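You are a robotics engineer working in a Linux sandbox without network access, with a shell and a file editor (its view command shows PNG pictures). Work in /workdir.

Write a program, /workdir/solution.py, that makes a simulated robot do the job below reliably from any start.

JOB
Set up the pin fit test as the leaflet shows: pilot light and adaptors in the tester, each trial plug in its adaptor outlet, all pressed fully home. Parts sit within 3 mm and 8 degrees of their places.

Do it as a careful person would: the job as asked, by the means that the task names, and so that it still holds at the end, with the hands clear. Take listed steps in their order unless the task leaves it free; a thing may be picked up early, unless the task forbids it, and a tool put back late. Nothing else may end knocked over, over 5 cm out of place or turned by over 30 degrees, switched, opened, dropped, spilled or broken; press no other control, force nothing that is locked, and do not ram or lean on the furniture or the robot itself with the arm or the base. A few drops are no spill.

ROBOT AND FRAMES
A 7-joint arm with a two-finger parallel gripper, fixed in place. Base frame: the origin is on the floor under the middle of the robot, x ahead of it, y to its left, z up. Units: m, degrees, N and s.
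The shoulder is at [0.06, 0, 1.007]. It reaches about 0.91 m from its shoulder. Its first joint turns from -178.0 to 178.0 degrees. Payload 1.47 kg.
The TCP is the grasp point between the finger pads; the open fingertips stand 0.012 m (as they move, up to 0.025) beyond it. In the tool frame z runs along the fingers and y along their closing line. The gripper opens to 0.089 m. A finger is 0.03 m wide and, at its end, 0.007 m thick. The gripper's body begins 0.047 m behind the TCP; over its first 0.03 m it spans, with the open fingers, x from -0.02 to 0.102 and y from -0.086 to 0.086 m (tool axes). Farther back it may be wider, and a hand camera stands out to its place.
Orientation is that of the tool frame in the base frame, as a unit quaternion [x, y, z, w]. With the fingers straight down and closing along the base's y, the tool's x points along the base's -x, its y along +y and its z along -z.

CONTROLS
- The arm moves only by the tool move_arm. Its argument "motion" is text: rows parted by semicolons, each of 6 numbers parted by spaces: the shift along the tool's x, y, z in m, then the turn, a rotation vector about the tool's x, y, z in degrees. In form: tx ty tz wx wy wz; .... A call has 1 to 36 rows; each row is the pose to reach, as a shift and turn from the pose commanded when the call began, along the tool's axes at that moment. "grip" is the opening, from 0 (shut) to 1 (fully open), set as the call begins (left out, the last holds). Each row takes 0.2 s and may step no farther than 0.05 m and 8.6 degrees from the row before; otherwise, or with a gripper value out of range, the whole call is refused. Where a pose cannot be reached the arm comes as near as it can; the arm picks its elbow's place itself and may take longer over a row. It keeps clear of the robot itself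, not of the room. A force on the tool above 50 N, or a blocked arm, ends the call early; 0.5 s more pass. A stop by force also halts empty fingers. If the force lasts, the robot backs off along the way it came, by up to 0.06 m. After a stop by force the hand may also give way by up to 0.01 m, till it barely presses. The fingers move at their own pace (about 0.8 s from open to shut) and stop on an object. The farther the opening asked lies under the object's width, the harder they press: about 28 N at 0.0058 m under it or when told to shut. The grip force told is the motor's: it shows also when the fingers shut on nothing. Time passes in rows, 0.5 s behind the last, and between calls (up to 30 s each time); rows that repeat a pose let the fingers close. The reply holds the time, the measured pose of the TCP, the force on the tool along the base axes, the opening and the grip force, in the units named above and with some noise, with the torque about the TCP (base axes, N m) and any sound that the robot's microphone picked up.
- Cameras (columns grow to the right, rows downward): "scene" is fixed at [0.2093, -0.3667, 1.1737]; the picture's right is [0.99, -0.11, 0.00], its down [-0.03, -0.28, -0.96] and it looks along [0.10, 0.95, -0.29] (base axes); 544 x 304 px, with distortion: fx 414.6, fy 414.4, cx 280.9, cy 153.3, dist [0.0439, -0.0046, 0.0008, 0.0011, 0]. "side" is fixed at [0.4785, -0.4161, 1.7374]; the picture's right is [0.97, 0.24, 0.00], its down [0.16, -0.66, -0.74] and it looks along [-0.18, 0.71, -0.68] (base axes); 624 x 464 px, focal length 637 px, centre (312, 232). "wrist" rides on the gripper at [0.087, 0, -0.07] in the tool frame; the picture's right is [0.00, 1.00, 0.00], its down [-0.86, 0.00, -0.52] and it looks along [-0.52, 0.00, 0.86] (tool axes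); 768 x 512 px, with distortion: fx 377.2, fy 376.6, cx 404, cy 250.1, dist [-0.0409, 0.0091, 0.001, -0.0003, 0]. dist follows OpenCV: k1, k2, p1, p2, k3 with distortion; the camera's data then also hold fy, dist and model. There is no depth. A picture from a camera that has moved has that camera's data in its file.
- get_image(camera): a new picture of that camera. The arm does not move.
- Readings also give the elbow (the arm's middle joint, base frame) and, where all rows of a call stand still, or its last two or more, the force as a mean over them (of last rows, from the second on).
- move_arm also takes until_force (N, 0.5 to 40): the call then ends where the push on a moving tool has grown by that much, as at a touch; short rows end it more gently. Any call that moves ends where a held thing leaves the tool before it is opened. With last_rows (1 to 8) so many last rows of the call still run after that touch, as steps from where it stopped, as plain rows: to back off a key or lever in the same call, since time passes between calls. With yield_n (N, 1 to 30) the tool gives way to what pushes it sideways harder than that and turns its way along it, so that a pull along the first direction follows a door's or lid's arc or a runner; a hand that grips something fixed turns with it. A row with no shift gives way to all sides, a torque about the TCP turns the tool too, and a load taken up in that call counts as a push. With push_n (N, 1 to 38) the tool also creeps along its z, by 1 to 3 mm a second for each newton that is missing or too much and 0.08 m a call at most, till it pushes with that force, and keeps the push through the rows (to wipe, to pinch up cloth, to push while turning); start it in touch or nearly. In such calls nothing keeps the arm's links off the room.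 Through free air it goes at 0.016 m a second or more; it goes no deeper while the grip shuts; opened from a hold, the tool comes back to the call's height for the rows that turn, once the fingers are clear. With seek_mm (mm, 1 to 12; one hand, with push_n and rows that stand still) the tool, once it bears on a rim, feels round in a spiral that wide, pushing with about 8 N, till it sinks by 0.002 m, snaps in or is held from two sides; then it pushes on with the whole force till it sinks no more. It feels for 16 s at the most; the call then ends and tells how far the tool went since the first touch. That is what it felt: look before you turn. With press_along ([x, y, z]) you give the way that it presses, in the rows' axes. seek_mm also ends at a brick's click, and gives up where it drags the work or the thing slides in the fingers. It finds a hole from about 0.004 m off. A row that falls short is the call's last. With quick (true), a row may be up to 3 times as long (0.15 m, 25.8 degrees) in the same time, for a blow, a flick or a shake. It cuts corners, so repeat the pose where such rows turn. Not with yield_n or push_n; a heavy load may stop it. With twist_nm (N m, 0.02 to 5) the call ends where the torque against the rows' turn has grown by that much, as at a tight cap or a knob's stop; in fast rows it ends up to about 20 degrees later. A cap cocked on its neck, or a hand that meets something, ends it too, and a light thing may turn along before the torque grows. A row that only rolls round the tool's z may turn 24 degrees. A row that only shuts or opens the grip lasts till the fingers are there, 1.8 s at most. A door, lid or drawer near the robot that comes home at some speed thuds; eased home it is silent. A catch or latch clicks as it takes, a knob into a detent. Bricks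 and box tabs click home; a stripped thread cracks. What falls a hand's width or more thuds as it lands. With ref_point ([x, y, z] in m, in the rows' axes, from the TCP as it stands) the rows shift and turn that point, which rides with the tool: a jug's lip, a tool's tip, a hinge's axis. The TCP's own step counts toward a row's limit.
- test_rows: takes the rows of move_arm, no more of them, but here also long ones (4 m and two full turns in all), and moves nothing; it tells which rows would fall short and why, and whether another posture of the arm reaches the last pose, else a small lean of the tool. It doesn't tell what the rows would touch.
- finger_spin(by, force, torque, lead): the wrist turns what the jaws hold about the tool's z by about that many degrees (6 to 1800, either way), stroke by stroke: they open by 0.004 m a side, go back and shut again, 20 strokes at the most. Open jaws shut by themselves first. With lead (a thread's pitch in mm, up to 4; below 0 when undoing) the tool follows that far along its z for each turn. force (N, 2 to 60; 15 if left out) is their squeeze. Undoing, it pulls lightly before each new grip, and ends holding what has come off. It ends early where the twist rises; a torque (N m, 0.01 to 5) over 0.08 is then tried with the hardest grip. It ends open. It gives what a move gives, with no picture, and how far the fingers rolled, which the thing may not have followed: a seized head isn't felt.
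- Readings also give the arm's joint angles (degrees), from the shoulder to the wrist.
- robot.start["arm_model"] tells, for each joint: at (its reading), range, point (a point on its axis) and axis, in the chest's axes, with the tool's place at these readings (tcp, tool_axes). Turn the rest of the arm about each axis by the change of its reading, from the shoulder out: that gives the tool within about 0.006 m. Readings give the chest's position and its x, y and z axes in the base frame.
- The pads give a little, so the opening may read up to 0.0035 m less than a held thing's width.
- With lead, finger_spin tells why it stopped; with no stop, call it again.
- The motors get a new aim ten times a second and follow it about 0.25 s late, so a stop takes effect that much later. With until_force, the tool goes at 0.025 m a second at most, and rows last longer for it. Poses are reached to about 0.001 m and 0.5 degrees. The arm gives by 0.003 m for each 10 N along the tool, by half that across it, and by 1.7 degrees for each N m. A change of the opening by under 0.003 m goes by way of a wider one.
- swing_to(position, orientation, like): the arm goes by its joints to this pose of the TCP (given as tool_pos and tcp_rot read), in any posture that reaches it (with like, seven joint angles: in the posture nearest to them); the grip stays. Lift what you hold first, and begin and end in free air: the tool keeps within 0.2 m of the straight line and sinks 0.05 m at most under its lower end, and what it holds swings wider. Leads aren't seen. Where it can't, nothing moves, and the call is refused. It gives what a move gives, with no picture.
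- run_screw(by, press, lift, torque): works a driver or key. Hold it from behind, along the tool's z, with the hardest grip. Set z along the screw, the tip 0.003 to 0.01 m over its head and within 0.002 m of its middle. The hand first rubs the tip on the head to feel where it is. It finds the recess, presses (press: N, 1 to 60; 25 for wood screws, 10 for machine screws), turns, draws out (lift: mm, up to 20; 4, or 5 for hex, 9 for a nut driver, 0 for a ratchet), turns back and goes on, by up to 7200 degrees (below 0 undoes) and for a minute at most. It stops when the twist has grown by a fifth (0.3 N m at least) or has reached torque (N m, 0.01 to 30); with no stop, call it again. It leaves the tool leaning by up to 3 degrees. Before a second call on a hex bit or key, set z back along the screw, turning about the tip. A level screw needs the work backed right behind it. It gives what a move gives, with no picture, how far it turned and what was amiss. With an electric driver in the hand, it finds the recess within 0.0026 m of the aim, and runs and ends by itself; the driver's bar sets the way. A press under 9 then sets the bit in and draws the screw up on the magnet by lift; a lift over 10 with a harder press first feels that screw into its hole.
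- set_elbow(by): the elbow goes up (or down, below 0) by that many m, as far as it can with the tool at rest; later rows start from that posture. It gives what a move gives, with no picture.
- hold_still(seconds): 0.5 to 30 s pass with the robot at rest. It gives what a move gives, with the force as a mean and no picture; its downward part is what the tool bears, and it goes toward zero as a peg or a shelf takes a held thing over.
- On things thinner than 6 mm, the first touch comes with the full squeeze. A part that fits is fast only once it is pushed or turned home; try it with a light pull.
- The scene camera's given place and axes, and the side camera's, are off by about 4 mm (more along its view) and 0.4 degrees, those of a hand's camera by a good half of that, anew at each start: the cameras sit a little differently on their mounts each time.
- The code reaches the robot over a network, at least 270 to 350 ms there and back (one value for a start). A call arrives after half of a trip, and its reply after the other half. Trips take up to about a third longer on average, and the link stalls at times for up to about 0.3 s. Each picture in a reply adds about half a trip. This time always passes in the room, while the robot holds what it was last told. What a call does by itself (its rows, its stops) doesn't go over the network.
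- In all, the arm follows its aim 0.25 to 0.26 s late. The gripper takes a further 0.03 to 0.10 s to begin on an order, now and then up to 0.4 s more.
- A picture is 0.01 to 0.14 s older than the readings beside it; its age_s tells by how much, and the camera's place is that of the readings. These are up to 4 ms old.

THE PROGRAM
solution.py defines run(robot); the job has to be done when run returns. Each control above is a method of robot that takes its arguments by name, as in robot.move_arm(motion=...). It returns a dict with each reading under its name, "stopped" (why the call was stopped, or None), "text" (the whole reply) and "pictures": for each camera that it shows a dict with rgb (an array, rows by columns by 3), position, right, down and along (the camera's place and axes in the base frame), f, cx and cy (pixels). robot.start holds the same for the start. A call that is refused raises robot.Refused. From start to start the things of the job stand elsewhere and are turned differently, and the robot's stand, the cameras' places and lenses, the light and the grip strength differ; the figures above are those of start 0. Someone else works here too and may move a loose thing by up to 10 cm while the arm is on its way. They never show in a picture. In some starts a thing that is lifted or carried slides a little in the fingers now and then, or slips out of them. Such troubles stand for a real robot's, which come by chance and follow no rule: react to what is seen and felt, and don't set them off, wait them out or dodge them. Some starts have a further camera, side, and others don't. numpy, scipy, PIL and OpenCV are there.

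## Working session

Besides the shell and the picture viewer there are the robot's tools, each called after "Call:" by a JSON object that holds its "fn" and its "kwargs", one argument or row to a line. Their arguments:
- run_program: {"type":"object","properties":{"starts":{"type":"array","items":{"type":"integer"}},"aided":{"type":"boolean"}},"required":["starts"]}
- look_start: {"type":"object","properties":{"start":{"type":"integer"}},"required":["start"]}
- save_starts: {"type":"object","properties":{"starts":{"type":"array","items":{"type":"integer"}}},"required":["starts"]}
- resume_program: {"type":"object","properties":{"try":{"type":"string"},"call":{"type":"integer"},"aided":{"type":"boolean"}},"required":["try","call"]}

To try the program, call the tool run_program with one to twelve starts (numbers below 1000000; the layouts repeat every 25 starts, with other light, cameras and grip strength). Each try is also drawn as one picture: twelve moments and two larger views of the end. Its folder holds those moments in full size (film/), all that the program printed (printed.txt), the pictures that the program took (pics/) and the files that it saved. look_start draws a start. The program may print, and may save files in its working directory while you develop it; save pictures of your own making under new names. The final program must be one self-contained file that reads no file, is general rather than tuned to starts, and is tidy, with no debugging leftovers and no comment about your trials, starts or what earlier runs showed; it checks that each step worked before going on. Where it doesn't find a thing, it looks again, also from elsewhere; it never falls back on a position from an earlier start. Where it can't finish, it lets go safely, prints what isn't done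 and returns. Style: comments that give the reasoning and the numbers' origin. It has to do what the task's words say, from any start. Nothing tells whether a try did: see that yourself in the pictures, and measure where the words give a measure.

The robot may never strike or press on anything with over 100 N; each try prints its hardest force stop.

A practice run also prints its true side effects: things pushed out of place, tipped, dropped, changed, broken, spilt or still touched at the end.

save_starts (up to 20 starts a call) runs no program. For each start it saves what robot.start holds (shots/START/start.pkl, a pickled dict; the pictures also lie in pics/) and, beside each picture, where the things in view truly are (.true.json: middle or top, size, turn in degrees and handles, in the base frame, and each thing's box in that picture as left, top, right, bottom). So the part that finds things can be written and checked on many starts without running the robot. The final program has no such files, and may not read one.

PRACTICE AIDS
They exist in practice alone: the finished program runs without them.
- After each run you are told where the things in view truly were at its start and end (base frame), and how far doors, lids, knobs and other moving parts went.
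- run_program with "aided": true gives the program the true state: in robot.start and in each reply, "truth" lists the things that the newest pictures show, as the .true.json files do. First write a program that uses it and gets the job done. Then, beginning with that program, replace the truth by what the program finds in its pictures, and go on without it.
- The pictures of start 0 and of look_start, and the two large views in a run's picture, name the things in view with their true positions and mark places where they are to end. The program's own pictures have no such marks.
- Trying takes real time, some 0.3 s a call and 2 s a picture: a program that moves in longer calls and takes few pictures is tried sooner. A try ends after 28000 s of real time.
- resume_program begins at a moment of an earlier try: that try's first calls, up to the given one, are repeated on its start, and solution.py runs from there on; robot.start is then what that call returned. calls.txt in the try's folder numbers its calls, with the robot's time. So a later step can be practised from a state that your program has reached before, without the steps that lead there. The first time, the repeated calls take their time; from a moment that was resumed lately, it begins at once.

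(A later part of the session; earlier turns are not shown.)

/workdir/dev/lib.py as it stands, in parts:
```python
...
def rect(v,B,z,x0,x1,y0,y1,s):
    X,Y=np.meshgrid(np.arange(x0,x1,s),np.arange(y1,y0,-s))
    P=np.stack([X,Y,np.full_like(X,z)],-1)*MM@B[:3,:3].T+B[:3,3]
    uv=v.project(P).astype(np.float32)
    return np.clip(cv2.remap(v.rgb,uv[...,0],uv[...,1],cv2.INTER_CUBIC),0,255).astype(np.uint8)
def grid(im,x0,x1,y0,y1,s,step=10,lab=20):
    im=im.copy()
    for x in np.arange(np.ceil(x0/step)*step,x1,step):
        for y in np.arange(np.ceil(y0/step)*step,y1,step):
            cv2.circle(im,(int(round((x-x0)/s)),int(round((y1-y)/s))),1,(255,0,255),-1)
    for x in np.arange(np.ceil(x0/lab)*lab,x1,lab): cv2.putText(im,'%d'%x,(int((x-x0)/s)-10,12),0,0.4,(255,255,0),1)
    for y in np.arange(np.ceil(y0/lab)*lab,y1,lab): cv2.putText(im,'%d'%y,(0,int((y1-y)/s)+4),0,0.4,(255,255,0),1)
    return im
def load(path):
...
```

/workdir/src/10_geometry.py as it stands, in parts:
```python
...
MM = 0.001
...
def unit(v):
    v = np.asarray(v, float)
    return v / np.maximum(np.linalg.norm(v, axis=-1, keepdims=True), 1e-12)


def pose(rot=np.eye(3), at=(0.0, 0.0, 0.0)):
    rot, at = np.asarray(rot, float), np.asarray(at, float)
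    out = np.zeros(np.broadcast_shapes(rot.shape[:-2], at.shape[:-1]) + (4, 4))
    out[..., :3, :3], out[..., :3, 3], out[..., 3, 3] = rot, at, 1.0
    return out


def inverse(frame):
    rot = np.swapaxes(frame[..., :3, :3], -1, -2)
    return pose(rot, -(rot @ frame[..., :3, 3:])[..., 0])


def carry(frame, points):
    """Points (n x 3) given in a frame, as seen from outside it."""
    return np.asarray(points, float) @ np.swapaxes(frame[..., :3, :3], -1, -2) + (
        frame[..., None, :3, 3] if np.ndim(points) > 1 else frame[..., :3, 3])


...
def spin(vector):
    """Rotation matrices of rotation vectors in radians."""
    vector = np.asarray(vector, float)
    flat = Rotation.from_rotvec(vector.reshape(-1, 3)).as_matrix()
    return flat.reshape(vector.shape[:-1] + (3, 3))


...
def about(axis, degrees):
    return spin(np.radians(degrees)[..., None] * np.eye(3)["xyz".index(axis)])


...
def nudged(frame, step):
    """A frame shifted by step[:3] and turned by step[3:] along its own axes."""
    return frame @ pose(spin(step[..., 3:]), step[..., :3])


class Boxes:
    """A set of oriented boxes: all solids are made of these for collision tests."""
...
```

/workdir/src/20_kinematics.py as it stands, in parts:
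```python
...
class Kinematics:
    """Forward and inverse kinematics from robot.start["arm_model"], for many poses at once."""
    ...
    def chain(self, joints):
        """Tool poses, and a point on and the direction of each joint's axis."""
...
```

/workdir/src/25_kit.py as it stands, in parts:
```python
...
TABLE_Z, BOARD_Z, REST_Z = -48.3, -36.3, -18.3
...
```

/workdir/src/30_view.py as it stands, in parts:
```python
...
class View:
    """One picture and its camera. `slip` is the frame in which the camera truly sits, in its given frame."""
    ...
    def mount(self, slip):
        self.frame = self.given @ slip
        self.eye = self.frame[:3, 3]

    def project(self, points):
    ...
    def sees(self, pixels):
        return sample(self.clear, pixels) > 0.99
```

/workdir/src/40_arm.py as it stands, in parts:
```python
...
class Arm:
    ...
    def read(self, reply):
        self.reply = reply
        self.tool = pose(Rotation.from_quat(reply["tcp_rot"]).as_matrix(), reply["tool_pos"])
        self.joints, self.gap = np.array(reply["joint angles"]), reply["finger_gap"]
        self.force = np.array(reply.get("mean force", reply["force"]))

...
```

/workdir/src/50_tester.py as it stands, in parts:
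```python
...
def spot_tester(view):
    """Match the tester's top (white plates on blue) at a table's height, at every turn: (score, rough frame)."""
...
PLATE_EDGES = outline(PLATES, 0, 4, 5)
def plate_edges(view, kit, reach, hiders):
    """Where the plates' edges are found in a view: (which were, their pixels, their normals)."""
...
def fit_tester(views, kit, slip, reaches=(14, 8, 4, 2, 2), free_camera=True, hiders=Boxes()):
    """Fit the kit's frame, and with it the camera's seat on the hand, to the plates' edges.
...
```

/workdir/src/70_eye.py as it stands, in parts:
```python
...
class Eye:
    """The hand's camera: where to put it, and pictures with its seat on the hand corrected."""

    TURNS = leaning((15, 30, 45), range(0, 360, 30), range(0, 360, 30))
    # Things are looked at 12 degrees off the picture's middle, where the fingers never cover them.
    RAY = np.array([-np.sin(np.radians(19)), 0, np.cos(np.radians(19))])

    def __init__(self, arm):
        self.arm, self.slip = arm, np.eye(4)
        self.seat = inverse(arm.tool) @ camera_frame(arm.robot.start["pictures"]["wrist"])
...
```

```bash
cd /workdir; cat > dev/t2.py <<'E'
exec(open('/workdir/dev/lib.py').read())
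from scipy.optimize import least_squares
def truekit(D):
    k=D['kit']; yaw=round(np.degrees(np.arctan2(k[1,0],k[0,0]))/45)*45
    R=about('z',yaw); p=k[:3,3]@R
    p=np.array([np.round((p[0]-0.04)/0.05)*0.05+0.04,np.round((p[1]-0.008)/0.05)*0.05+0.008,0.7983])
    return pose(R,R@p)
if __name__=='__main__':
  for s in [0,2,4,8,9,11]:
    D=load(f'runs/009_start{s}/log.pkl'); kit=D['kit']; T=truekit(D); kin=Kinematics(D['start'])
    data=[]
    for l in D['log']:
        v=l['view']
        good,found,normal=plate_edges(v,kit,3,Boxes())
        if good.sum()<40: continue
        k2,_,n=fit_tester([v],kit,D['slip'],reaches=(4,3,2),free_camera=False)
        good,found,normal=plate_edges(v,k2,2,Boxes())
        tool,pts,axes=kin.chain(l['q'][None])
        data.append((v,good,found,normal,pts[0],axes[0],v.focal.copy(),v.centre.copy(),v.lens.copy()))
    def res(x,mask):
        p=np.zeros(len(mask)); p[mask]=x
        K=nudged(kit,np.r_[p[:3]*MM,0,0,p[3]*1e-3]); out=[]
        P=carry(K,PLATE_EDGES[0]+p[10]*MM*PLATE_EDGES[1])
        for v,good,found,normal,pts,axes,f,c,lens in data:
            v.mount(nudged(D['slip'],p[4:10]*1e-3))
            w=(p[15:22,None]*1e-3*axes); dt=np.cross(w,v.eye-pts).sum(0)
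            v.frame=pose(spin(w.sum(0))@v.frame[:3,:3],v.eye+dt); v.eye=v.frame[:3,3]
            v.focal=f*(1+p[11]*1e-3); v.centre=c+p[12:14]; v.lens=lens+np.array([p[14]*1e-3,0,0,0,0])
            out.append((np.sum((v.project(P)-found)*normal,1)-p[22])[good])
        return np.concatenate(out+[x*0.02])
    print(s,len(data))
    for name,idx in [('base',[]),('grow',[10,22]),('f',[10,22,11]),('intr',[10,22,11,12,13,14]),('joints',[10,22,16,17,18,19,20]),('all',[10,22,11,12,13,14,16,17,18,19,20])]:
        mask=np.zeros(23,bool); mask[:10]=True; mask[idx]=True
        r=least_squares(res,np.zeros(mask.sum()),args=(mask,),loss='soft_l1',f_scale=0.3,diff_step=None,x_scale=1.0,max_nfev=15)
        p=np.zeros(23); p[mask]=r.x
        K=nudged(kit,np.r_[p[:3]*MM,0,0,p[3]*1e-3])
        print('  %-6s med %.3f'%(name,np.median(np.abs(r.fun))),'kiterr',((inverse(T)@K)[:3,3]*1e3).round(2),'seat',((D['seat']@nudged(D['slip'],p[4:10]*1e-3))[:3,3]*1e3).round(1),p[[10,22]].round(2),p[11:15].round(1),p[16:21].round(1))
E
python dev/t2.py
```

```text
0 20
  base   med 0.146 kiterr [-0.32  0.56  0.  ] seat [ 83.   -1.9 -70.2] [0. 0.] [0. 0. 0. 0.] [0. 0. 0. 0. 0.]
  grow   med 0.106 kiterr [-0.31  0.57  0.01] seat [ 83.   -1.9 -70.2] [ 0.1  -0.01] [0. 0. 0. 0.] [0. 0. 0. 0. 0.]
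  f      med 0.106 kiterr [-0.31  0.58 -0.01] seat [ 83.2  -1.9 -70.3] [ 0.1  -0.01] [0.9 0.  0.  0. ] [0. 0. 0. 0. 0.]
  intr   med 0.106 kiterr [-0.31  0.58  0.01] seat [ 83.2  -1.9 -70.4] [ 0.1  -0.01] [ 0.7  0.1 -0.2  0.6] [0. 0. 0. 0. 0.]
  joints med 0.099 kiterr [-0.21  0.39 -0.66] seat [ 82.9  -1.9 -70.4] [0.1  0.01] [0. 0. 0. 0.] [ 1.5 -0.2 -0.3  0.2 -0. ]
  all    med 0.096 kiterr [-0.2   0.38 -0.75] seat [ 83.1  -1.8 -70.7] [0.11 0.01] [ 1.4  0.1 -0.   0.5] [ 1.6 -0.1 -0.3  0.1  0. ]
2 20
  base   med 0.206 kiterr [0.73 3.6  0.01] seat [ 83.3  -0.4 -70.7] [0. 0.] [0. 0. 0. 0.] [0. 0. 0. 0. 0.]
  grow   med 0.111 kiterr [ 0.73  3.6  -0.02] seat [ 83.4  -0.4 -70.7] [ 0.09 -0.12] [0. 0. 0. 0.] [0. 0. 0. 0. 0.]
  f      med 0.110 kiterr [ 0.73  3.6  -0.02] seat [ 83.4  -0.4 -70.7] [ 0.09 -0.12] [-0.1  0.   0.   0. ] [0. 0. 0. 0. 0.]
  intr   med 0.113 kiterr [0.72 3.6  0.04] seat [ 83.3  -0.5 -70.7] [ 0.1  -0.11] [-0.5 -0.4 -0.4 -0. ] [0. 0. 0. 0. 0.]
  joints med 0.105 kiterr [ 0.61  3.59 -0.46] seat [ 83.4  -0.5 -70.6] [ 0.11 -0.11] [0. 0. 0. 0.] [ 0.   0.   0.6  0.3 -0.6]
  all    med 0.089 kiterr [0.27 3.52 0.16] seat [ 83.3  -0.7 -70.6] [ 0.11 -0.1 ] [-0.7 -0.8 -0.5  0. ] [-0.9  0.6  0.9  0.1 -0.3]
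4 20
  base   med 0.274 kiterr [-1.55  3.3   0.44] seat [ 85.2   0.6 -72.4] [0. 0.] [0. 0. 0. 0.] [0. 0. 0. 0. 0.]
  grow   med 0.257 kiterr [-1.55  3.31  0.43] seat [ 85.2   0.6 -72.4] [ 0.01 -0.12] [0. 0. 0. 0.] [0. 0. 0. 0. 0.]
  f      med 0.237 kiterr [-1.57  3.3   0.47] seat [ 84.8   0.6 -71.9] [ 0.01 -0.12] [-3.  0.  0.  0.] [0. 0. 0. 0. 0.]
  intr   med 0.218 kiterr [-1.6   3.32  0.43] seat [ 84.9   0.5 -72.2] [ 0.01 -0.12] [-2.9 -0.8  0.8  2.4] [0. 0. 0. 0. 0.]
  joints med 0.156 kiterr [ 0.24  3.14 -0.11] seat [ 85.    0.8 -72.5] [ 0.06 -0.04] [0. 0. 0. 0.] [ 0.4 -2.3  0.5 -0.3 -0.2]
  all    med 0.154 kiterr [ 0.28  3.08 -0.4 ] seat [ 85.1   0.8 -72.9] [ 0.05 -0.04] [1.1 0.1 1.3 1.5] [ 0.8 -2.4  0.5 -0.2 -0.3]
8 21
  base   med 0.303 kiterr [-0.32  3.23  0.05] seat [ 83.9   4.2 -69.1] [0. 0.] [0. 0. 0. 0.] [0. 0. 0. 0. 0.]
  grow   med 0.212 kiterr [-0.33  3.25 -0.12] seat [ 84.    4.2 -69. ] [ 0.16 -0.12] [0. 0. 0. 0.] [0. 0. 0. 0. 0.]
  f      med 0.212 kiterr [-0.33  3.26 -0.15] seat [ 84.2   4.2 -69.3] [ 0.16 -0.11] [1.6 0.  0.  0. ] [0. 0. 0. 0. 0.]
  intr   med 0.196 kiterr [-0.32  3.27 -0.03] seat [ 84.    4.1 -68.9] [ 0.16 -0.12] [-0.3 -0.3 -1.3 -0.7] [0. 0. 0. 0. 0.]
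  joints med 0.170 kiterr [-0.23  3.48  0.44] seat [ 84.1   4.3 -69. ] [ 0.11 -0.17] [0. 0. 0. 0.] [-0.6  0.3 -0.4 -0.8  0.4]
  all    med 0.170 kiterr [-0.1   3.45  0.65] seat [ 83.9   4.2 -68.7] [ 0.13 -0.16] [-0.7 -0.3 -1.4 -2. ] [-0.5  0.1 -0.6 -0.8  0.7]
9 22
  base   med 0.334 kiterr [ 1.26  1.37 -0.09] seat [ 86.2  -0.7 -71.4] [0. 0.] [0. 0. 0. 0.] [0. 0. 0. 0. 0.]
  grow   med 0.197 kiterr [ 1.25  1.41 -0.18] seat [ 86.4  -0.6 -71.5] [ 0.14 -0.19] [0. 0. 0. 0.] [0. 0. 0. 0. 0.]
  f      med 0.192 kiterr [ 1.26  1.43 -0.25] seat [ 86.8  -0.6 -71.9] [ 0.13 -0.18] [3. 0. 0. 0.] [0. 0. 0. 0. 0.]
  intr   med 0.172 kiterr [ 1.25  1.44 -0.18] seat [ 86.7  -0.7 -71.9] [ 0.13 -0.18] [ 2.3 -0.4 -0.6  0.4] [0. 0. 0. 0. 0.]
  joints med 0.163 kiterr [0.57 1.35 0.37] seat [ 86.4  -0.6 -71.7] [ 0.09 -0.22] [0. 0. 0. 0.] [ 0.4  0.8 -1.2  0.2  0.9]
  all    med 0.152 kiterr [0.43 1.31 0.21] seat [ 86.7  -0.7 -72.1] [ 0.09 -0.21] [ 2.1 -0.6 -0.2  0.8] [ 0.5  1.1 -1.   0.1  0.7]
11 23
  base   med 0.208 kiterr [ 0.93  1.88 -0.01] seat [ 84.5   0.1 -71.6] [0. 0.] [0. 0. 0. 0.] [0. 0. 0. 0. 0.]
  grow   med 0.185 kiterr [ 0.93  1.91 -0.14] seat [ 84.6   0.2 -71.5] [ 0.1  -0.08] [0. 0. 0. 0.] [0. 0. 0. 0. 0.]
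  f      med 0.190 kiterr [ 0.93  1.94 -0.2 ] seat [ 85.1   0.1 -72.1] [ 0.08 -0.09] [3.8 0.  0.  0. ] [0. 0. 0. 0. 0.]
  intr   med 0.176 kiterr [ 0.92  1.94 -0.15] seat [ 85.   -0.1 -72. ] [ 0.06 -0.11] [ 3.2 -1.1 -0.2 -0.1] [0. 0. 0. 0. 0.]
  joints med 0.136 kiterr [1.8  2.02 0.78] seat [ 84.3   0.2 -72.1] [ 0.1  -0.08] [0. 0. 0. 0.] [-0.7 -1.6 -0.4  0.7  1.1]
  all    med 0.130 kiterr [1.63 2.05 0.59] seat [ 84.6   0.1 -72.1] [ 0.08 -0.09] [ 1.4 -0.5 -0.  -0.3] [-0.6 -1.3 -0.3  0.6  0.8]
```

```bash
cd /workdir; cat > dev/t3.py <<'E'
exec(open('/workdir/dev/t2.py').read().split("if __name__")[0])
ims=[]
for s in [0,2,4,8]:
    D=load(f'runs/009_start{s}/log.pkl'); T=truekit(D)
    v=D['log'][1]['view']
    a=(-110,110,-60,60,0.28)
    ims.append(grid(rect(v,T,0,*a),*a))
cv2.imwrite('v/a.png',np.vstack([np.hstack(ims[:2]),np.hstack(ims[2:])])[...,::-1])
import collections
c=collections.Counter()
for s in range(30):
    for f in glob.glob(f'shots/{s}/pics/*.true.json'):
        for t in json.load(open(f))['things']:
            c[(t['name'],tuple(t.get('size',())))]+=1
for k,n in sorted(c.items()): print(k,n)
E
python dev/t3.py
```

```text
('black twin adaptor', (0.036, 0.066, 0.042)) 90
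('blue fuse pack', (0.05, 0.03, 0.018)) 12
('blue trial plug', (0.028, 0.016, 0.058)) 90
('green trial plug', (0.028, 0.016, 0.058)) 90
('orange pilot light', (0.028, 0.028, 0.049)) 90
('pin fit test leaflet', (0.42, 0.193, 0.265)) 24
('pin fit test work board', (0.52, 0.21, 0.03)) 66
('pin fit tester', (0.2, 0.096, 0.036)) 60
('pink plug pack', (0.062, 0.036, 0.019)) 15
('red trial plug', (0.028, 0.016, 0.058)) 90
('white sample box', (0.143, 0.123, 0.003)) 3
('white sample box front wall', ()) 3
('white sample box inner wall', ()) 3
('white sample box left front ear', ()) 6
('white sample box left side', ()) 3
('white sample box wall top', ()) 3
('white twin adaptor', (0.036, 0.066, 0.042)) 90
('yellow clip pack', (0.055, 0.04, 0.019)) 3
('yellow trial plug', (0.028, 0.016, 0.058)) 90
```

View /workdir/v/a.png

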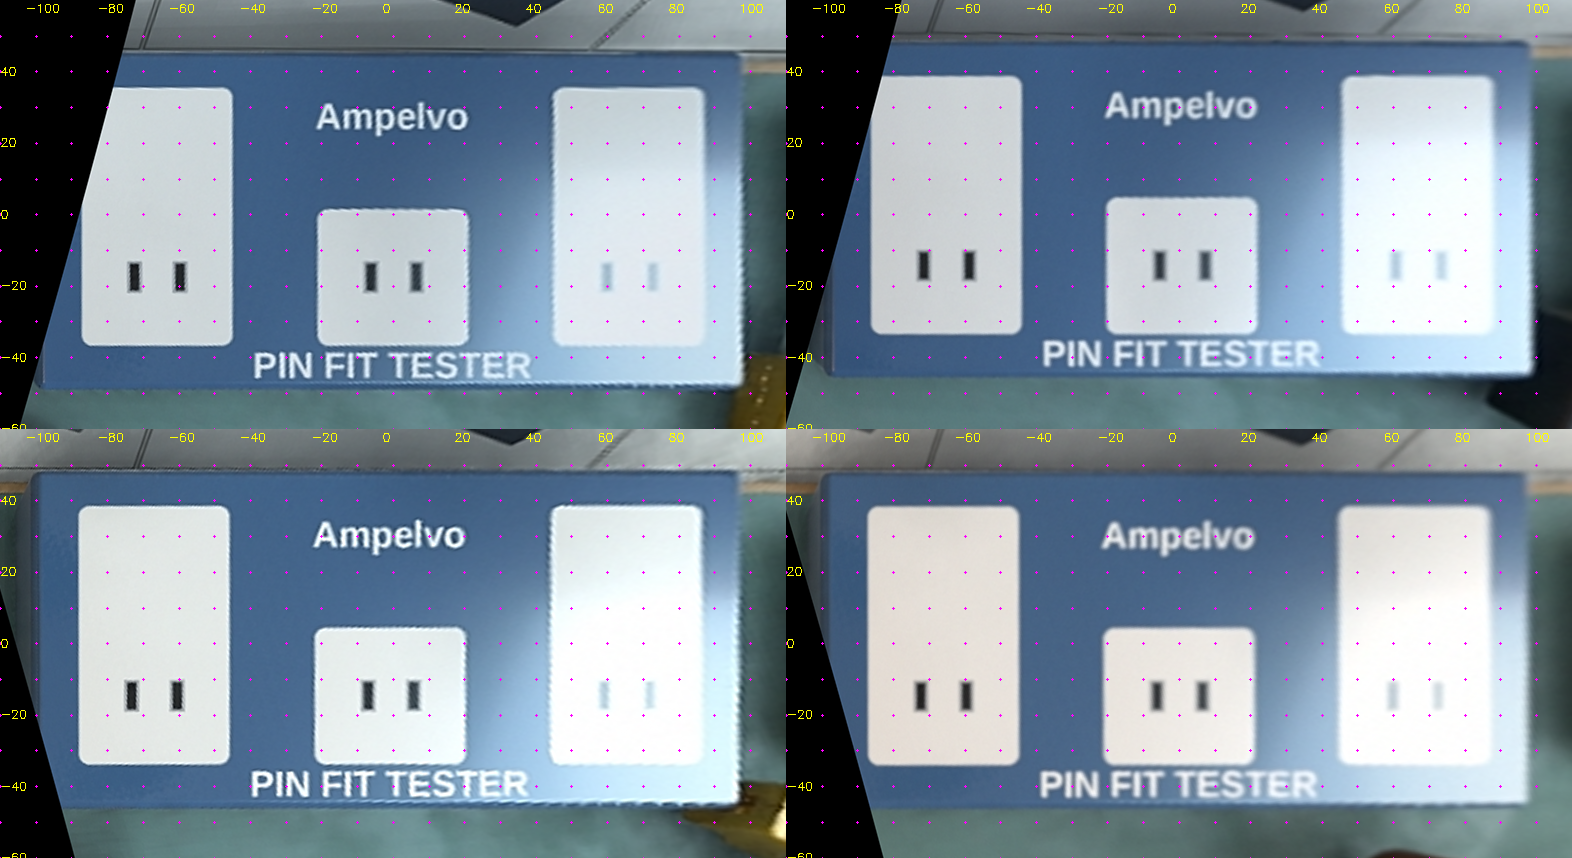

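```bash
cd /workdir; cat >> dev/lib.py <<'E'
def truekit(D):
    k=D['kit']; yaw=round(np.degrees(np.arctan2(k[1,0],k[0,0]))/45)*45
    R=about('z',yaw); p=k[:3,3]@R
    p=np.array([np.round((p[0]-0.04)/0.05)*0.05+0.04,np.round((p[1]-0.010)/0.05)*0.05+0.0102,0.7983])
    return pose(R,R@p)
def truths(D):
    out={}
    T=truekit(D); fix=D['kit']@inverse(T)
    for l in [D['start']]+D['log']:
        for t in l['truth']:
            if any(k in t['name'] for k in ('trial','adaptor','pilot')):
                out[t['name']]=dict(t,c=carry(fix,np.array(t['centre'])))
    return out
def cut(v,c,half=0.05,size=400):
    uv=v.project(c); r=half*v.focal[0]/((c-v.eye)@v.frame[:3,2])
    s=size/(2*r)
    M=np.array([[s,0,size/2-s*uv[0]],[0,s,size/2-s*uv[1]]])
    return np.clip(cv2.warpAffine(v.rgb,M,(size,size),flags=cv2.INTER_CUBIC),0,255).astype(np.uint8),M
def tile(ims,n):
    ims=list(ims)
    while len(ims)%n: ims.append(np.zeros_like(ims[0]))
    return np.vstack([np.hstack(ims[i:i+n]) for i in range(0,len(ims),n)])
def save(name,im): cv2.imwrite('/workdir/v/'+name+'.png',im[...,::-1])
E
cat > dev/t4.py <<'E'
exec(open('/workdir/dev/lib.py').read())
key=sys.argv[1]; ims=[]
for s in map(int,sys.argv[2].split(',')):
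    D=load(glob.glob(f'runs/0*_start{s}/log.pkl')[-1] if s not in (0,) else 'runs/009_start0/log.pkl'); tr=truths(D)
    for l in D['log']:
        if key in l['tag']:
            im,_=cut(l['view'],tr[l['tag']]['c'],0.042 if 'adap' not in key else 0.05,300)
            cv2.putText(im,'%d t%d'%(s,tr[l['tag']]['tilt']),(3,14),0,0.5,(255,255,0),1); ims.append(im)
save('a',tile(ims,6))
E
python dev/t4.py trial 0,4
```

```text
(no output)
```

View /workdir/v/a.png

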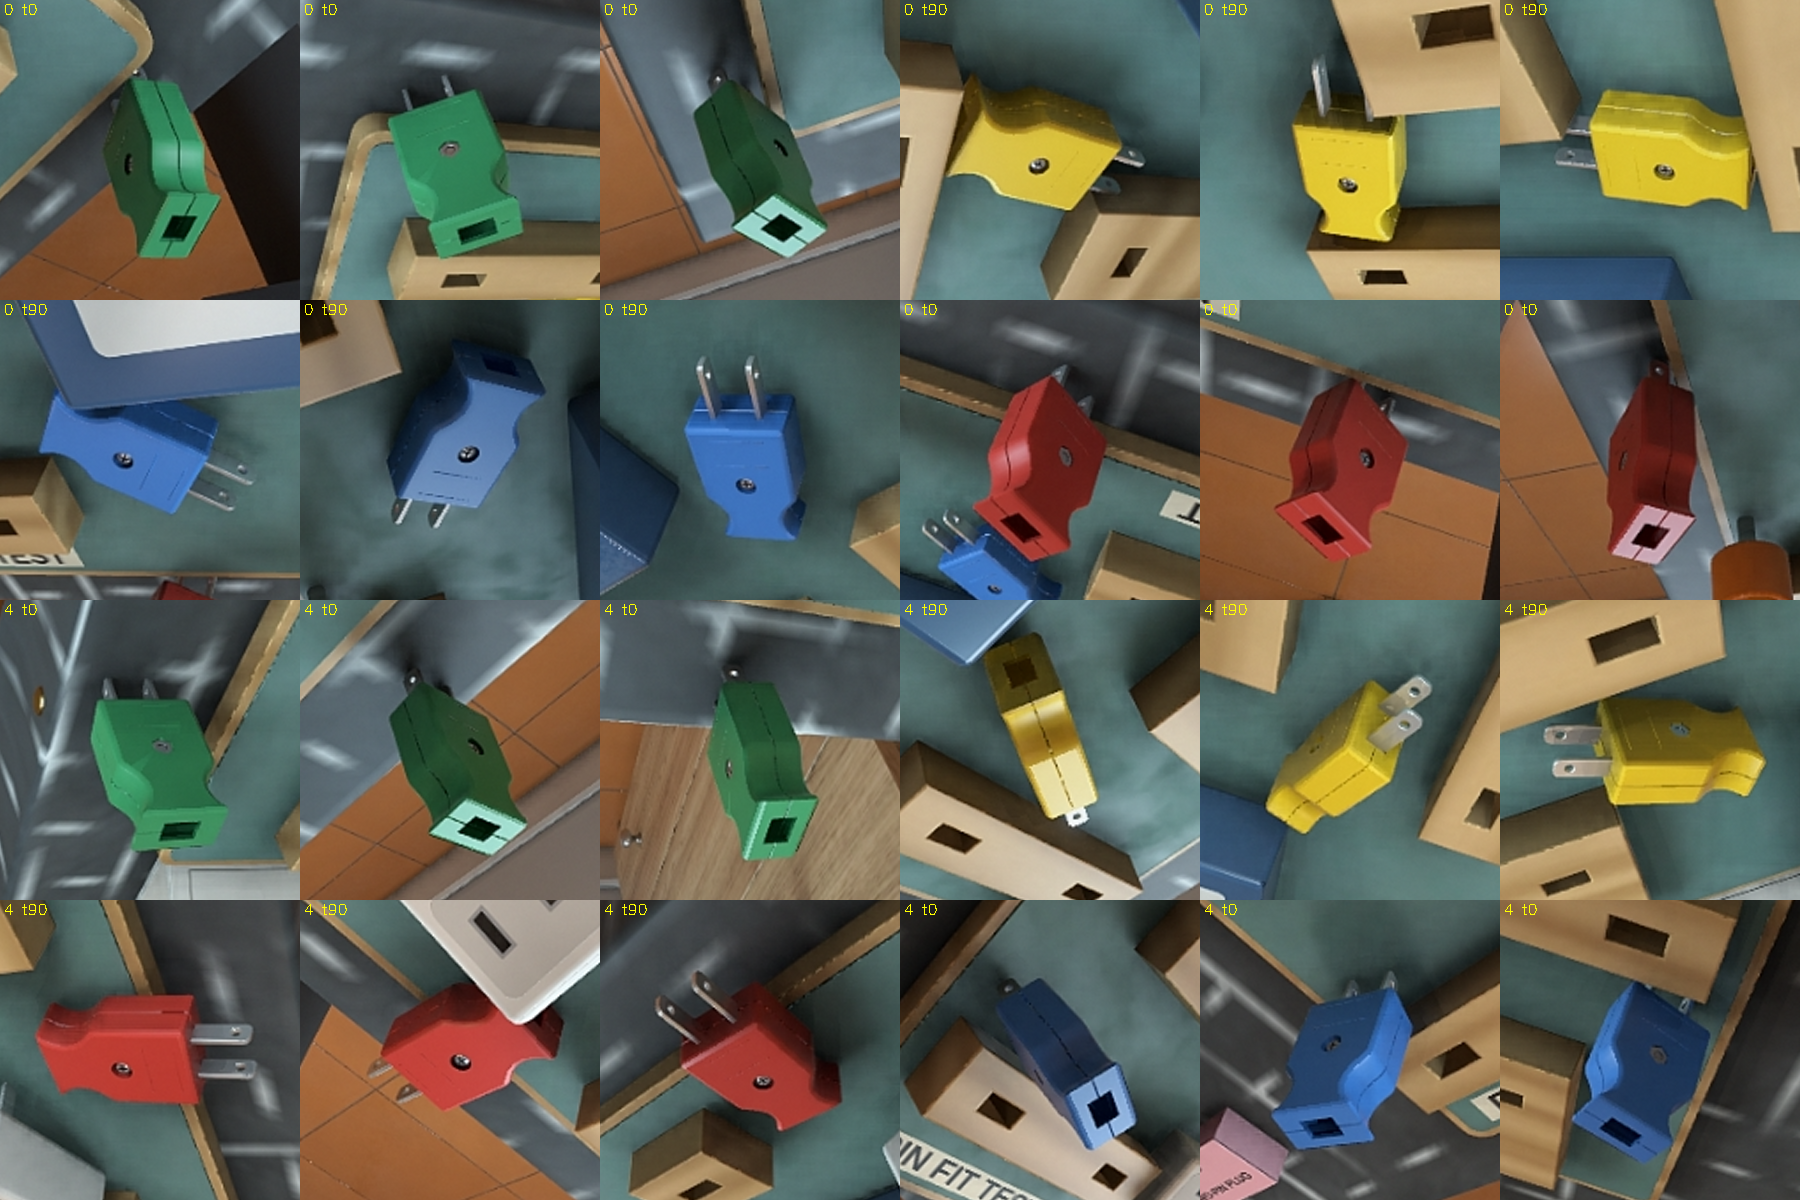

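```bash
cd /workdir; cat > dev/t5.py <<'E'
exec(open('/workdir/dev/lib.py').read())
ims=[]
for s in [0,1,2,4,5,6,7,8,9,10,11,16]:
    D=load(f'runs/009_start{s}/log.pkl')
    L=D['kit']@pose(about("x", 60), np.array([0, 52, TABLE_Z]) * MM)
    a=(-170,256,0,308,0.3)
    X,Y=np.meshgrid(np.arange(a[0],a[1],20),np.arange(a[2],a[3],20)); P=carry(L,np.c_[X.ravel(),Y.ravel(),0*X.ravel()]*MM)
    sc=[(l['view'].sees(l['view'].project(P))*np.abs(unit(P-l['view'].eye)@L[:3,2])).mean() for l in D['log']]
    i=int(np.argmax(sc)); print(s,i,sc[i])
    ims.append((sc[i],rect(D['log'][i]['view'],L,0,*a)))
ims.sort(key=lambda f:-f[0]); save('a',ims[0][1])
E
python dev/t5.py; ls runs/00[3-7]*/pics | head -80; ls v | head -100
```

```text
0 0 0.6050586616331888
1 21 0.5028457779677247
2 0 0.5952495442678102
4 0 0.6176055625608872
5 0 0.6180907779510362
6 0 0.6056630528734017
7 14 0.649112307434709
8 0 0.5939209478845977
9 0 0.5997714138990703
10 0 0.598306235298362
11 0 0.5888817844444344
16 0 0.6061186005547394
runs/003_start1/pics:
000_scene.json
000_scene.png
000_side.json
000_side.png
000_wrist.json
000_wrist.png

runs/004_start0/pics:
000_scene.json
000_scene.png
000_side.json
000_side.png
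000_wrist.json
000_wrist.png
002_wrist.json
002_wrist.png

runs/005_start0/pics:
000_scene.json
000_scene.png
000_side.json
000_side.png
000_wrist.json
000_wrist.png
002_wrist.json
002_wrist.png
004_wrist.json
004_wrist.png
007_wrist.json
007_wrist.png
009_wrist.json
009_wrist.png
011_wrist.json
011_wrist.png
014_wrist.json
014_wrist.png
016_wrist.json
016_wrist.png
018_wrist.json
018_wrist.png
021_wrist.json
021_wrist.png
023_wrist.json
023_wrist.png
025_wrist.json
025_wrist.png
028_wrist.json
028_wrist.png
030_wrist.json
030_wrist.png
032_wrist.json
032_wrist.png
037_wrist.json
037_wrist.png
042_wrist.json
042_wrist.png
047_wrist.json
047_wrist.png
052_wrist.json
052_wrist.png
057_wrist.json
057_wrist.png
062_wrist.json
062_wrist.png
067_wrist.json
067_wrist.png
072_wrist.json
072_wrist.png
077_wrist.json
077_wrist.png
082_wrist.json
082_wrist.png
087_wrist.json
087_wrist.png
092_wrist.json
092_wrist.png
097_wrist.json
097_wrist.png
102_wrist.json
a.jpg
a.png
b.jpg
side0.jpg
side1.jpg
side2.jpg
wrist0.jpg
wrist1.jpg
wrist2.jpg
```

View /workdir/v/a.png

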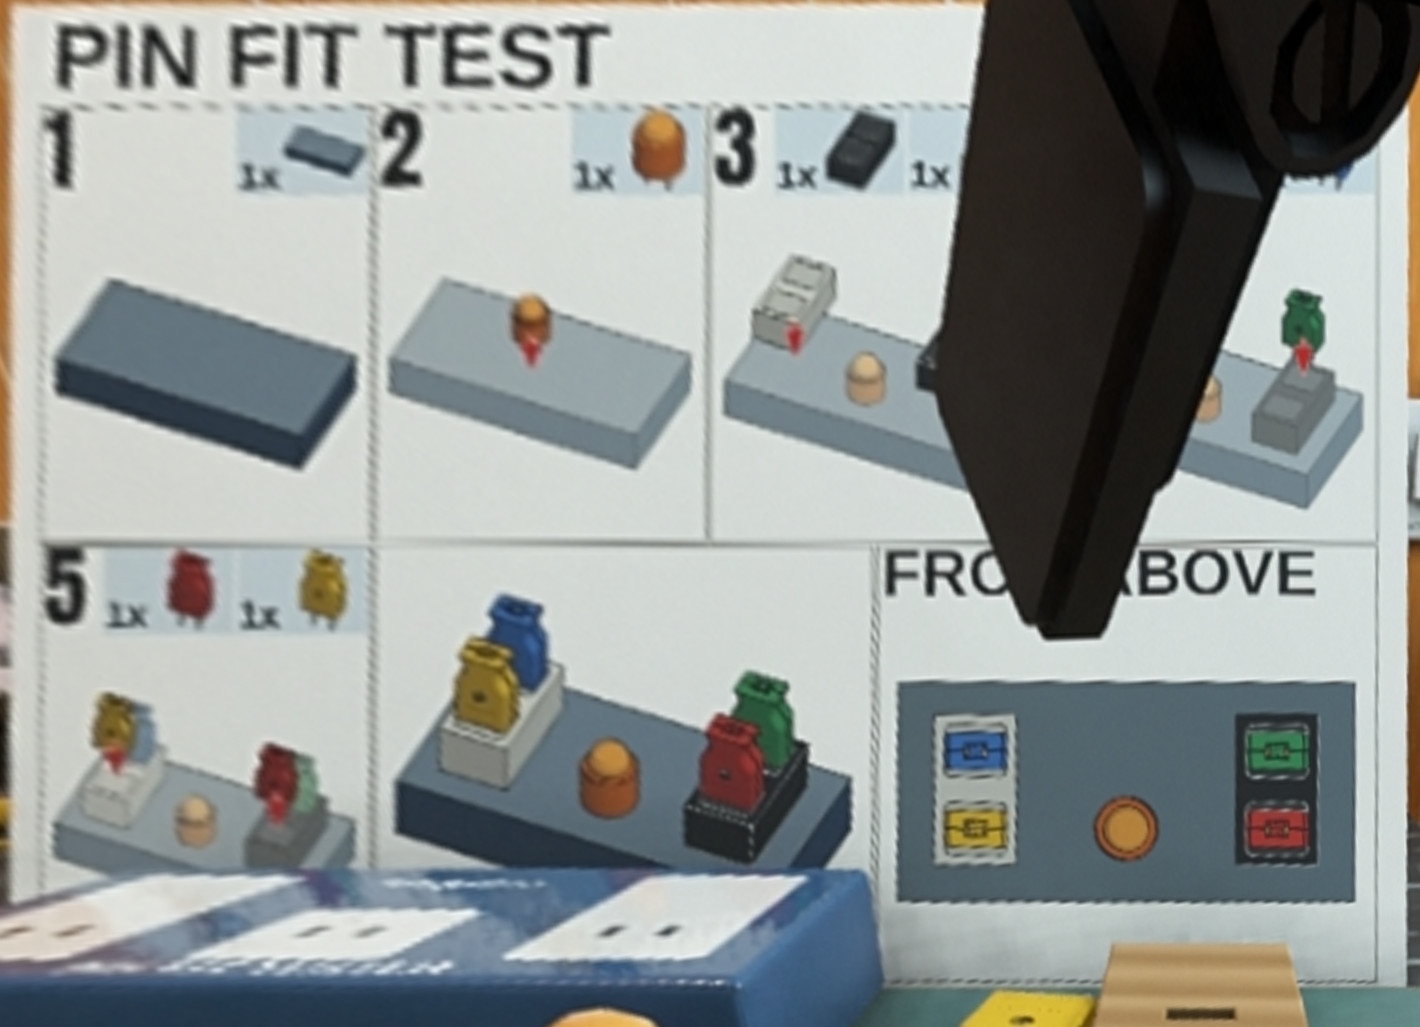

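```bash
cd /workdir; cat > dev/t6.py <<'E'
exec(open('/workdir/dev/lib.py').read())
ims=[];ims2=[]
for s in range(25):
    st=pickle.load(open(f'shots/{s}/start.pkl','rb'))
    vs={k:View(p) for k,p in st['pictures'].items()}
    score,kit=max((spot_tester(v) for v in vs.values()),key=lambda f:f[0])
    T=truekit(dict(kit=kit))
    L=T@pose(about("x", 60), np.array([0, 52, TABLE_Z]) * MM)
    row=[]
    for k in ('scene','side'):
        row.append(rect(vs[k],L,0,85,255,20,120,1.0) if k in vs else np.zeros((100,170,3),np.uint8))
    im=np.hstack(row); cv2.putText(im,str(s),(2,12),0,0.5,(255,0,0),1); ims.append(im)
save('a',tile(ims,5))
E
python dev/t6.py
```

```text
(no output)
```

View /workdir/v/a.png

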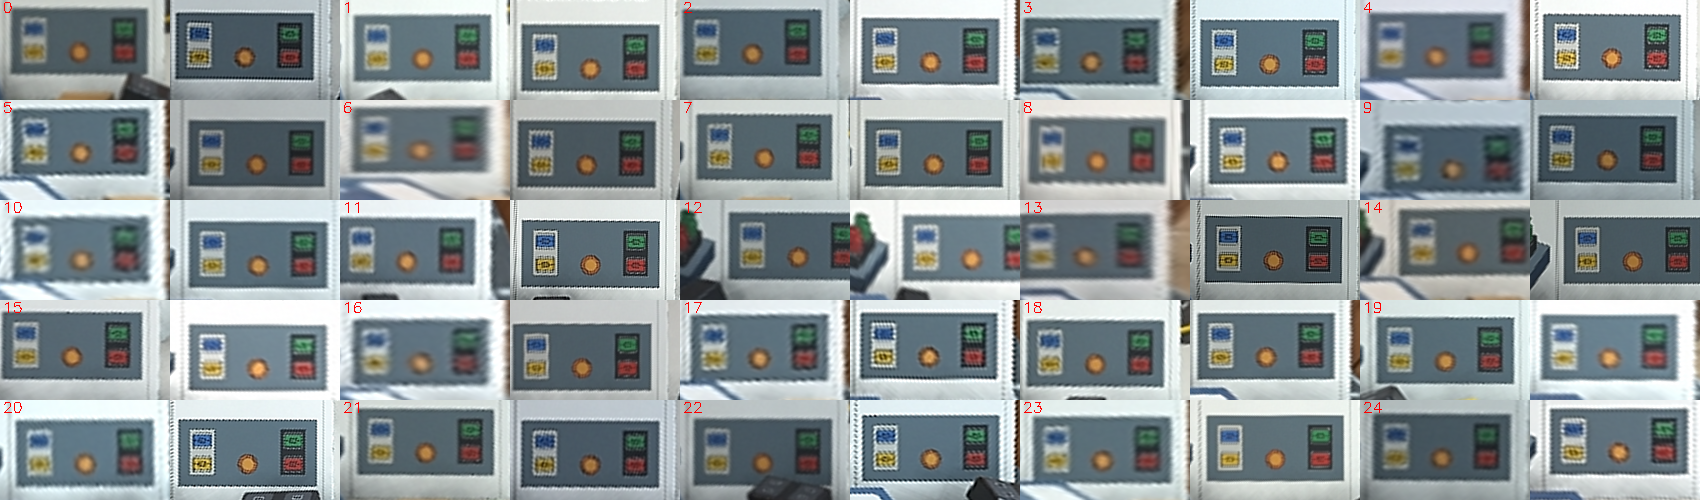

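```bash
cd /workdir; python dev/t4.py adaptor 0,1,7,16
```

```text
(no output)
```

View /workdir/v/a.png

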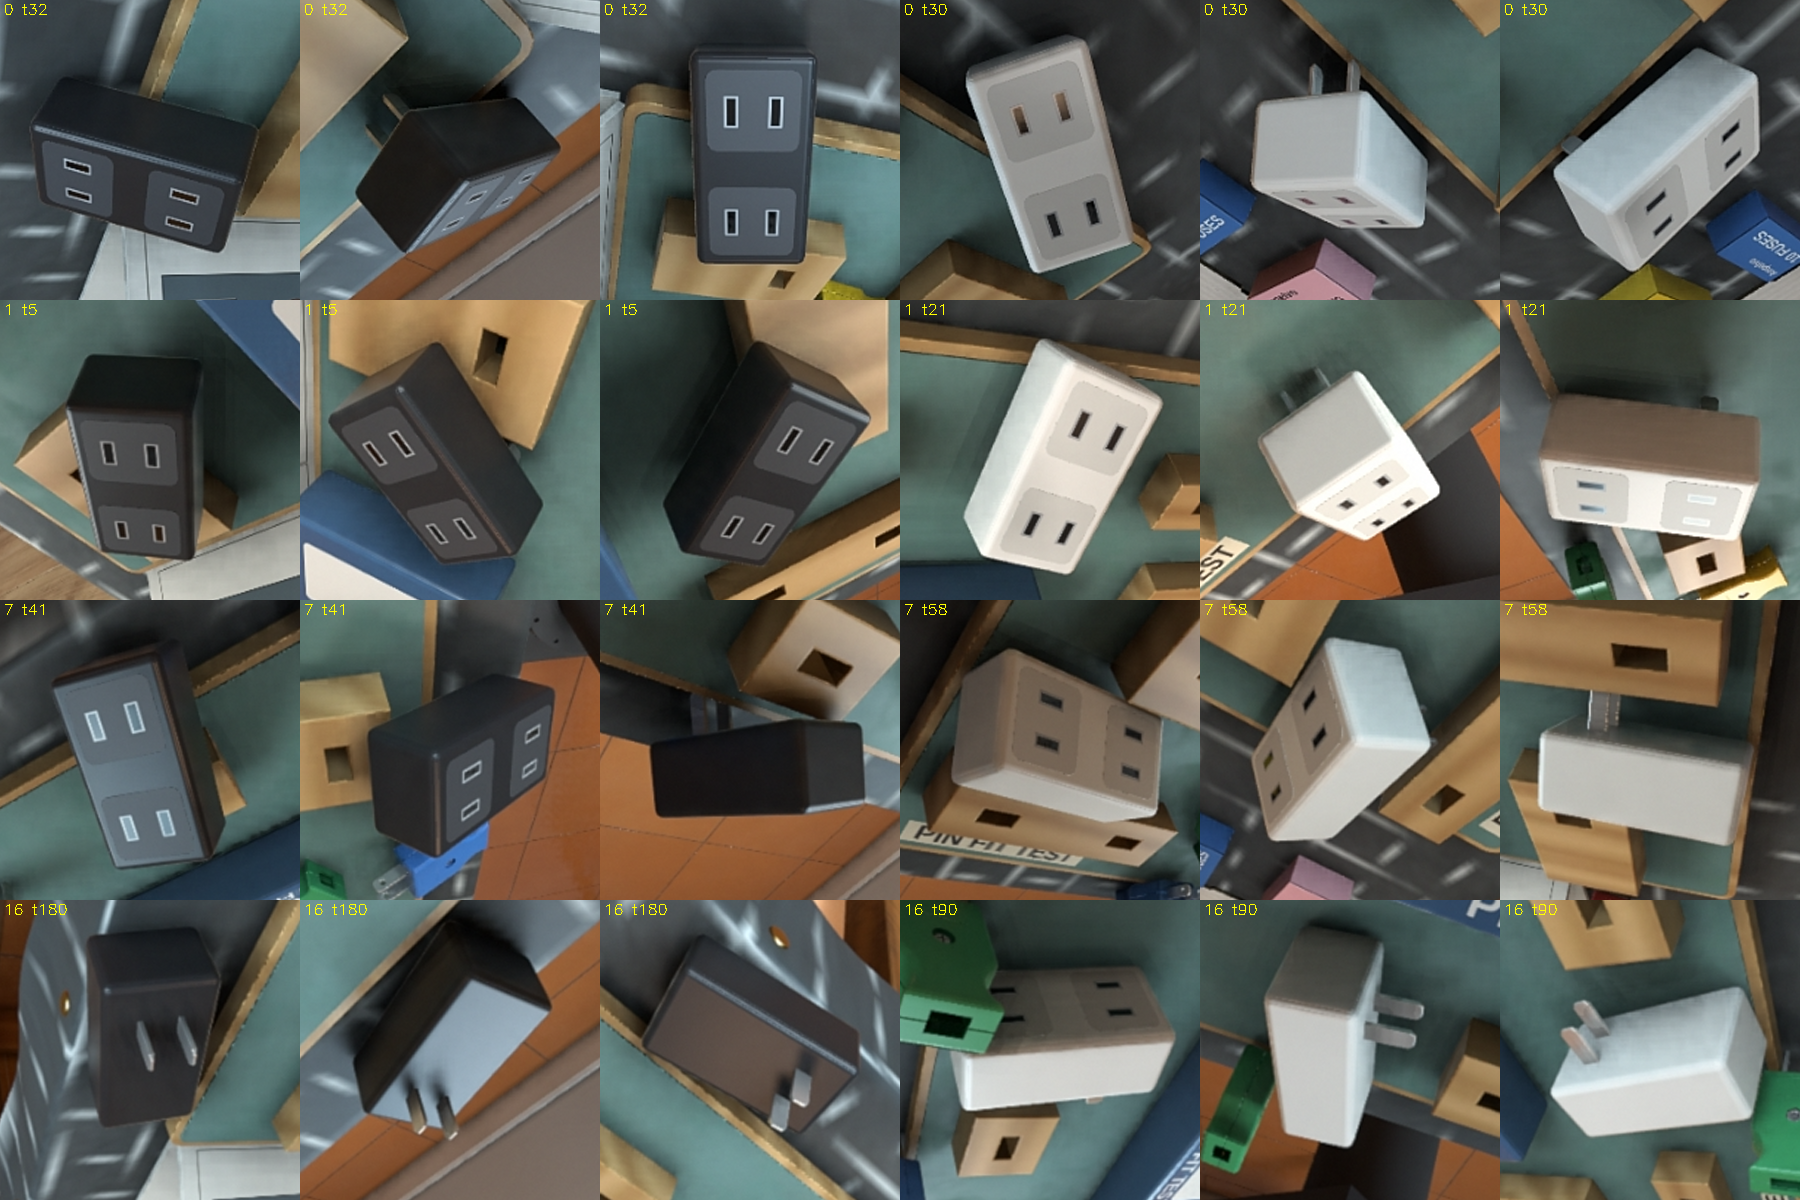

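```bash
cd /workdir; python dev/t4.py pilot 0,1,2,4,5,7,9,10
```

```text
(no output)
```

View /workdir/v/a.png

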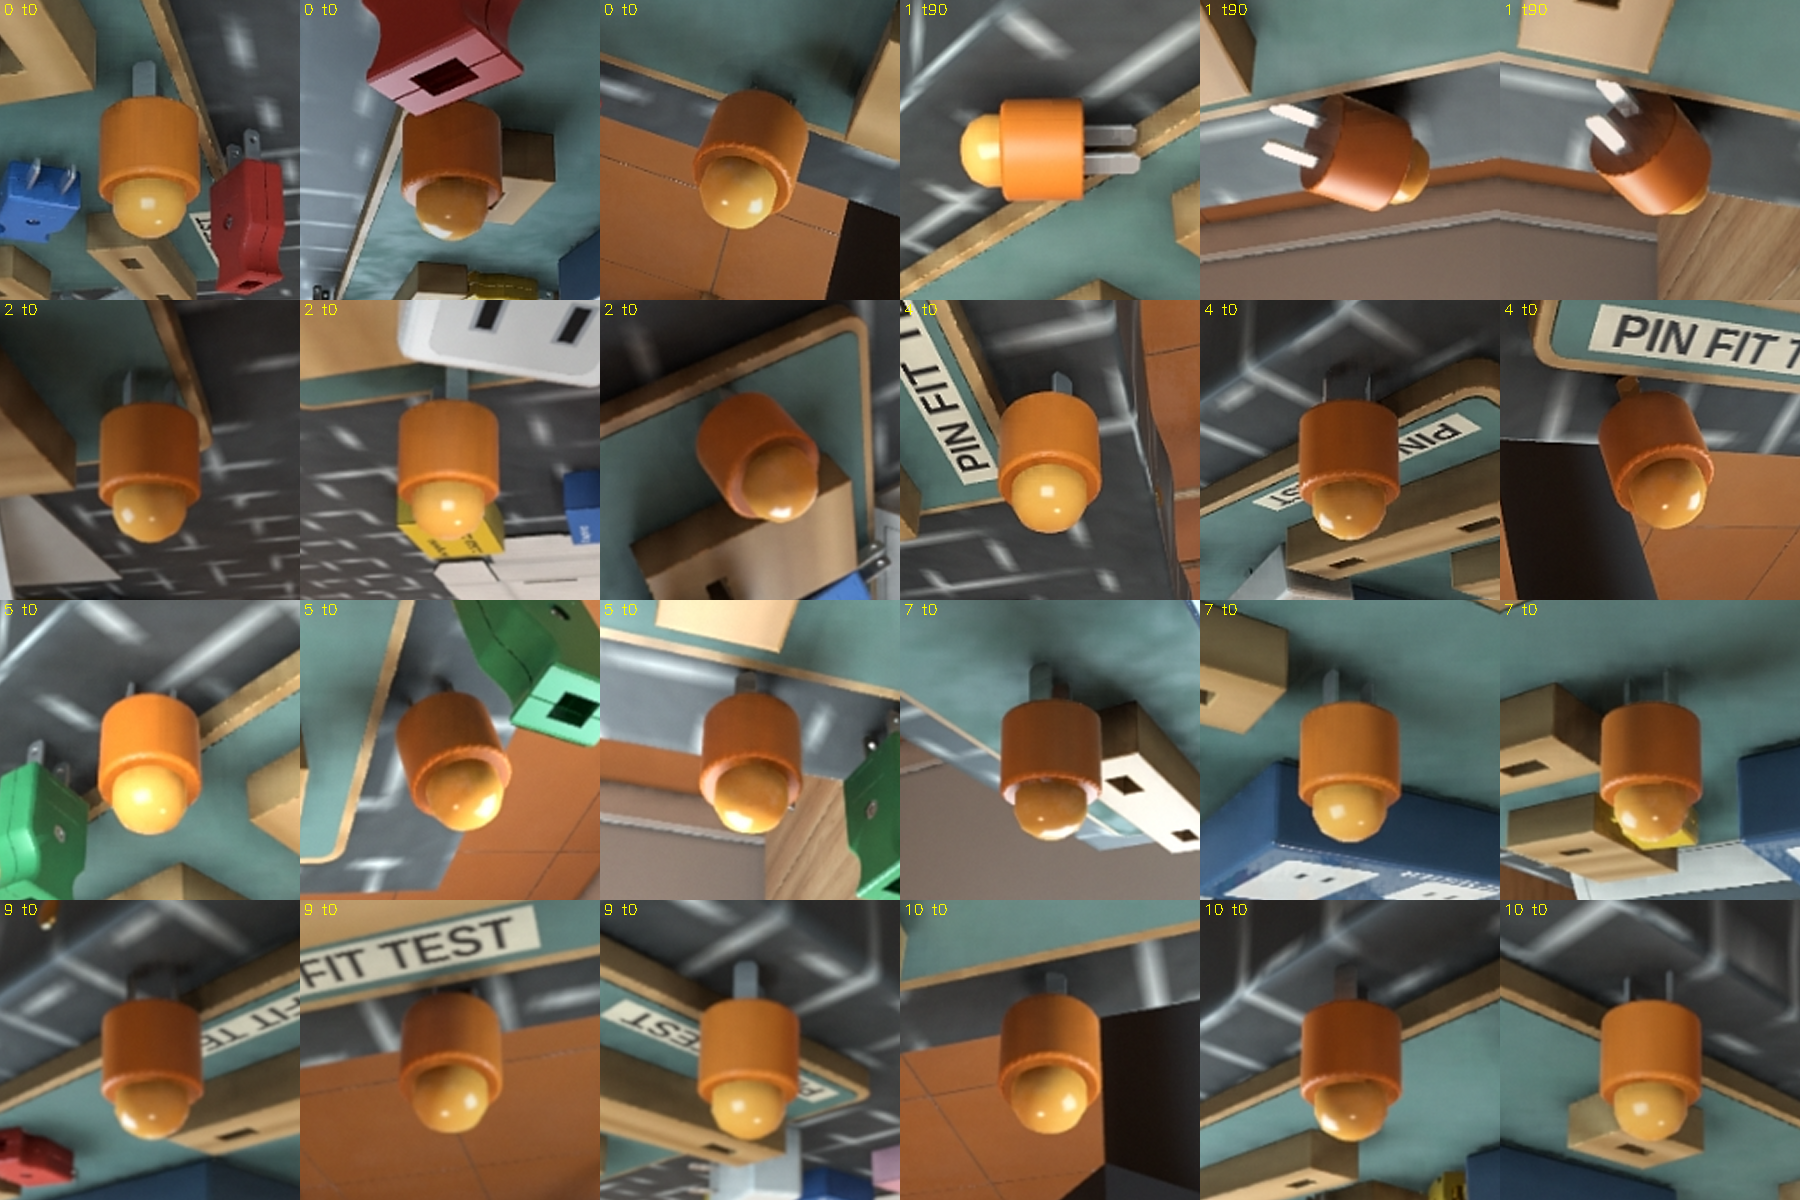

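```bash
cd /workdir; cat > dev/t7.py <<'E'
exec(open('/workdir/dev/lib.py').read())
ims=[]
def show(s,name,ztop,yawoff=0):
    D=load(f'runs/009_start{s}/log.pkl'); t=truths(D)[name]
    c=t['c'].copy(); c[2]=ztop
    vs=[l['view'] for l in D['log'] if l['view'].sees(l['view'].project(c[None]))[0]]
    v=max(vs,key=lambda v:unit(v.eye-c)[2]/np.linalg.norm(v.eye-c)**1.0)
    a=(-36,36,-36,36,0.12)
    im=grid(rect(v,pose(about('z',t['yaw']+yawoff),c),0,*a),*a,step=5,lab=10); ims.append(im)
show(0,'blue trial plug',0.778); show(4,'red trial plug',0.778); show(8,'green trial plug',0.778)
show(16,'white twin adaptor',0.798); show(16,'black twin adaptor',0.776); show(1,'orange pilot light',0.764)
save('a',tile(ims,3))
E
python dev/t7.py
```

```text
(no output)
```

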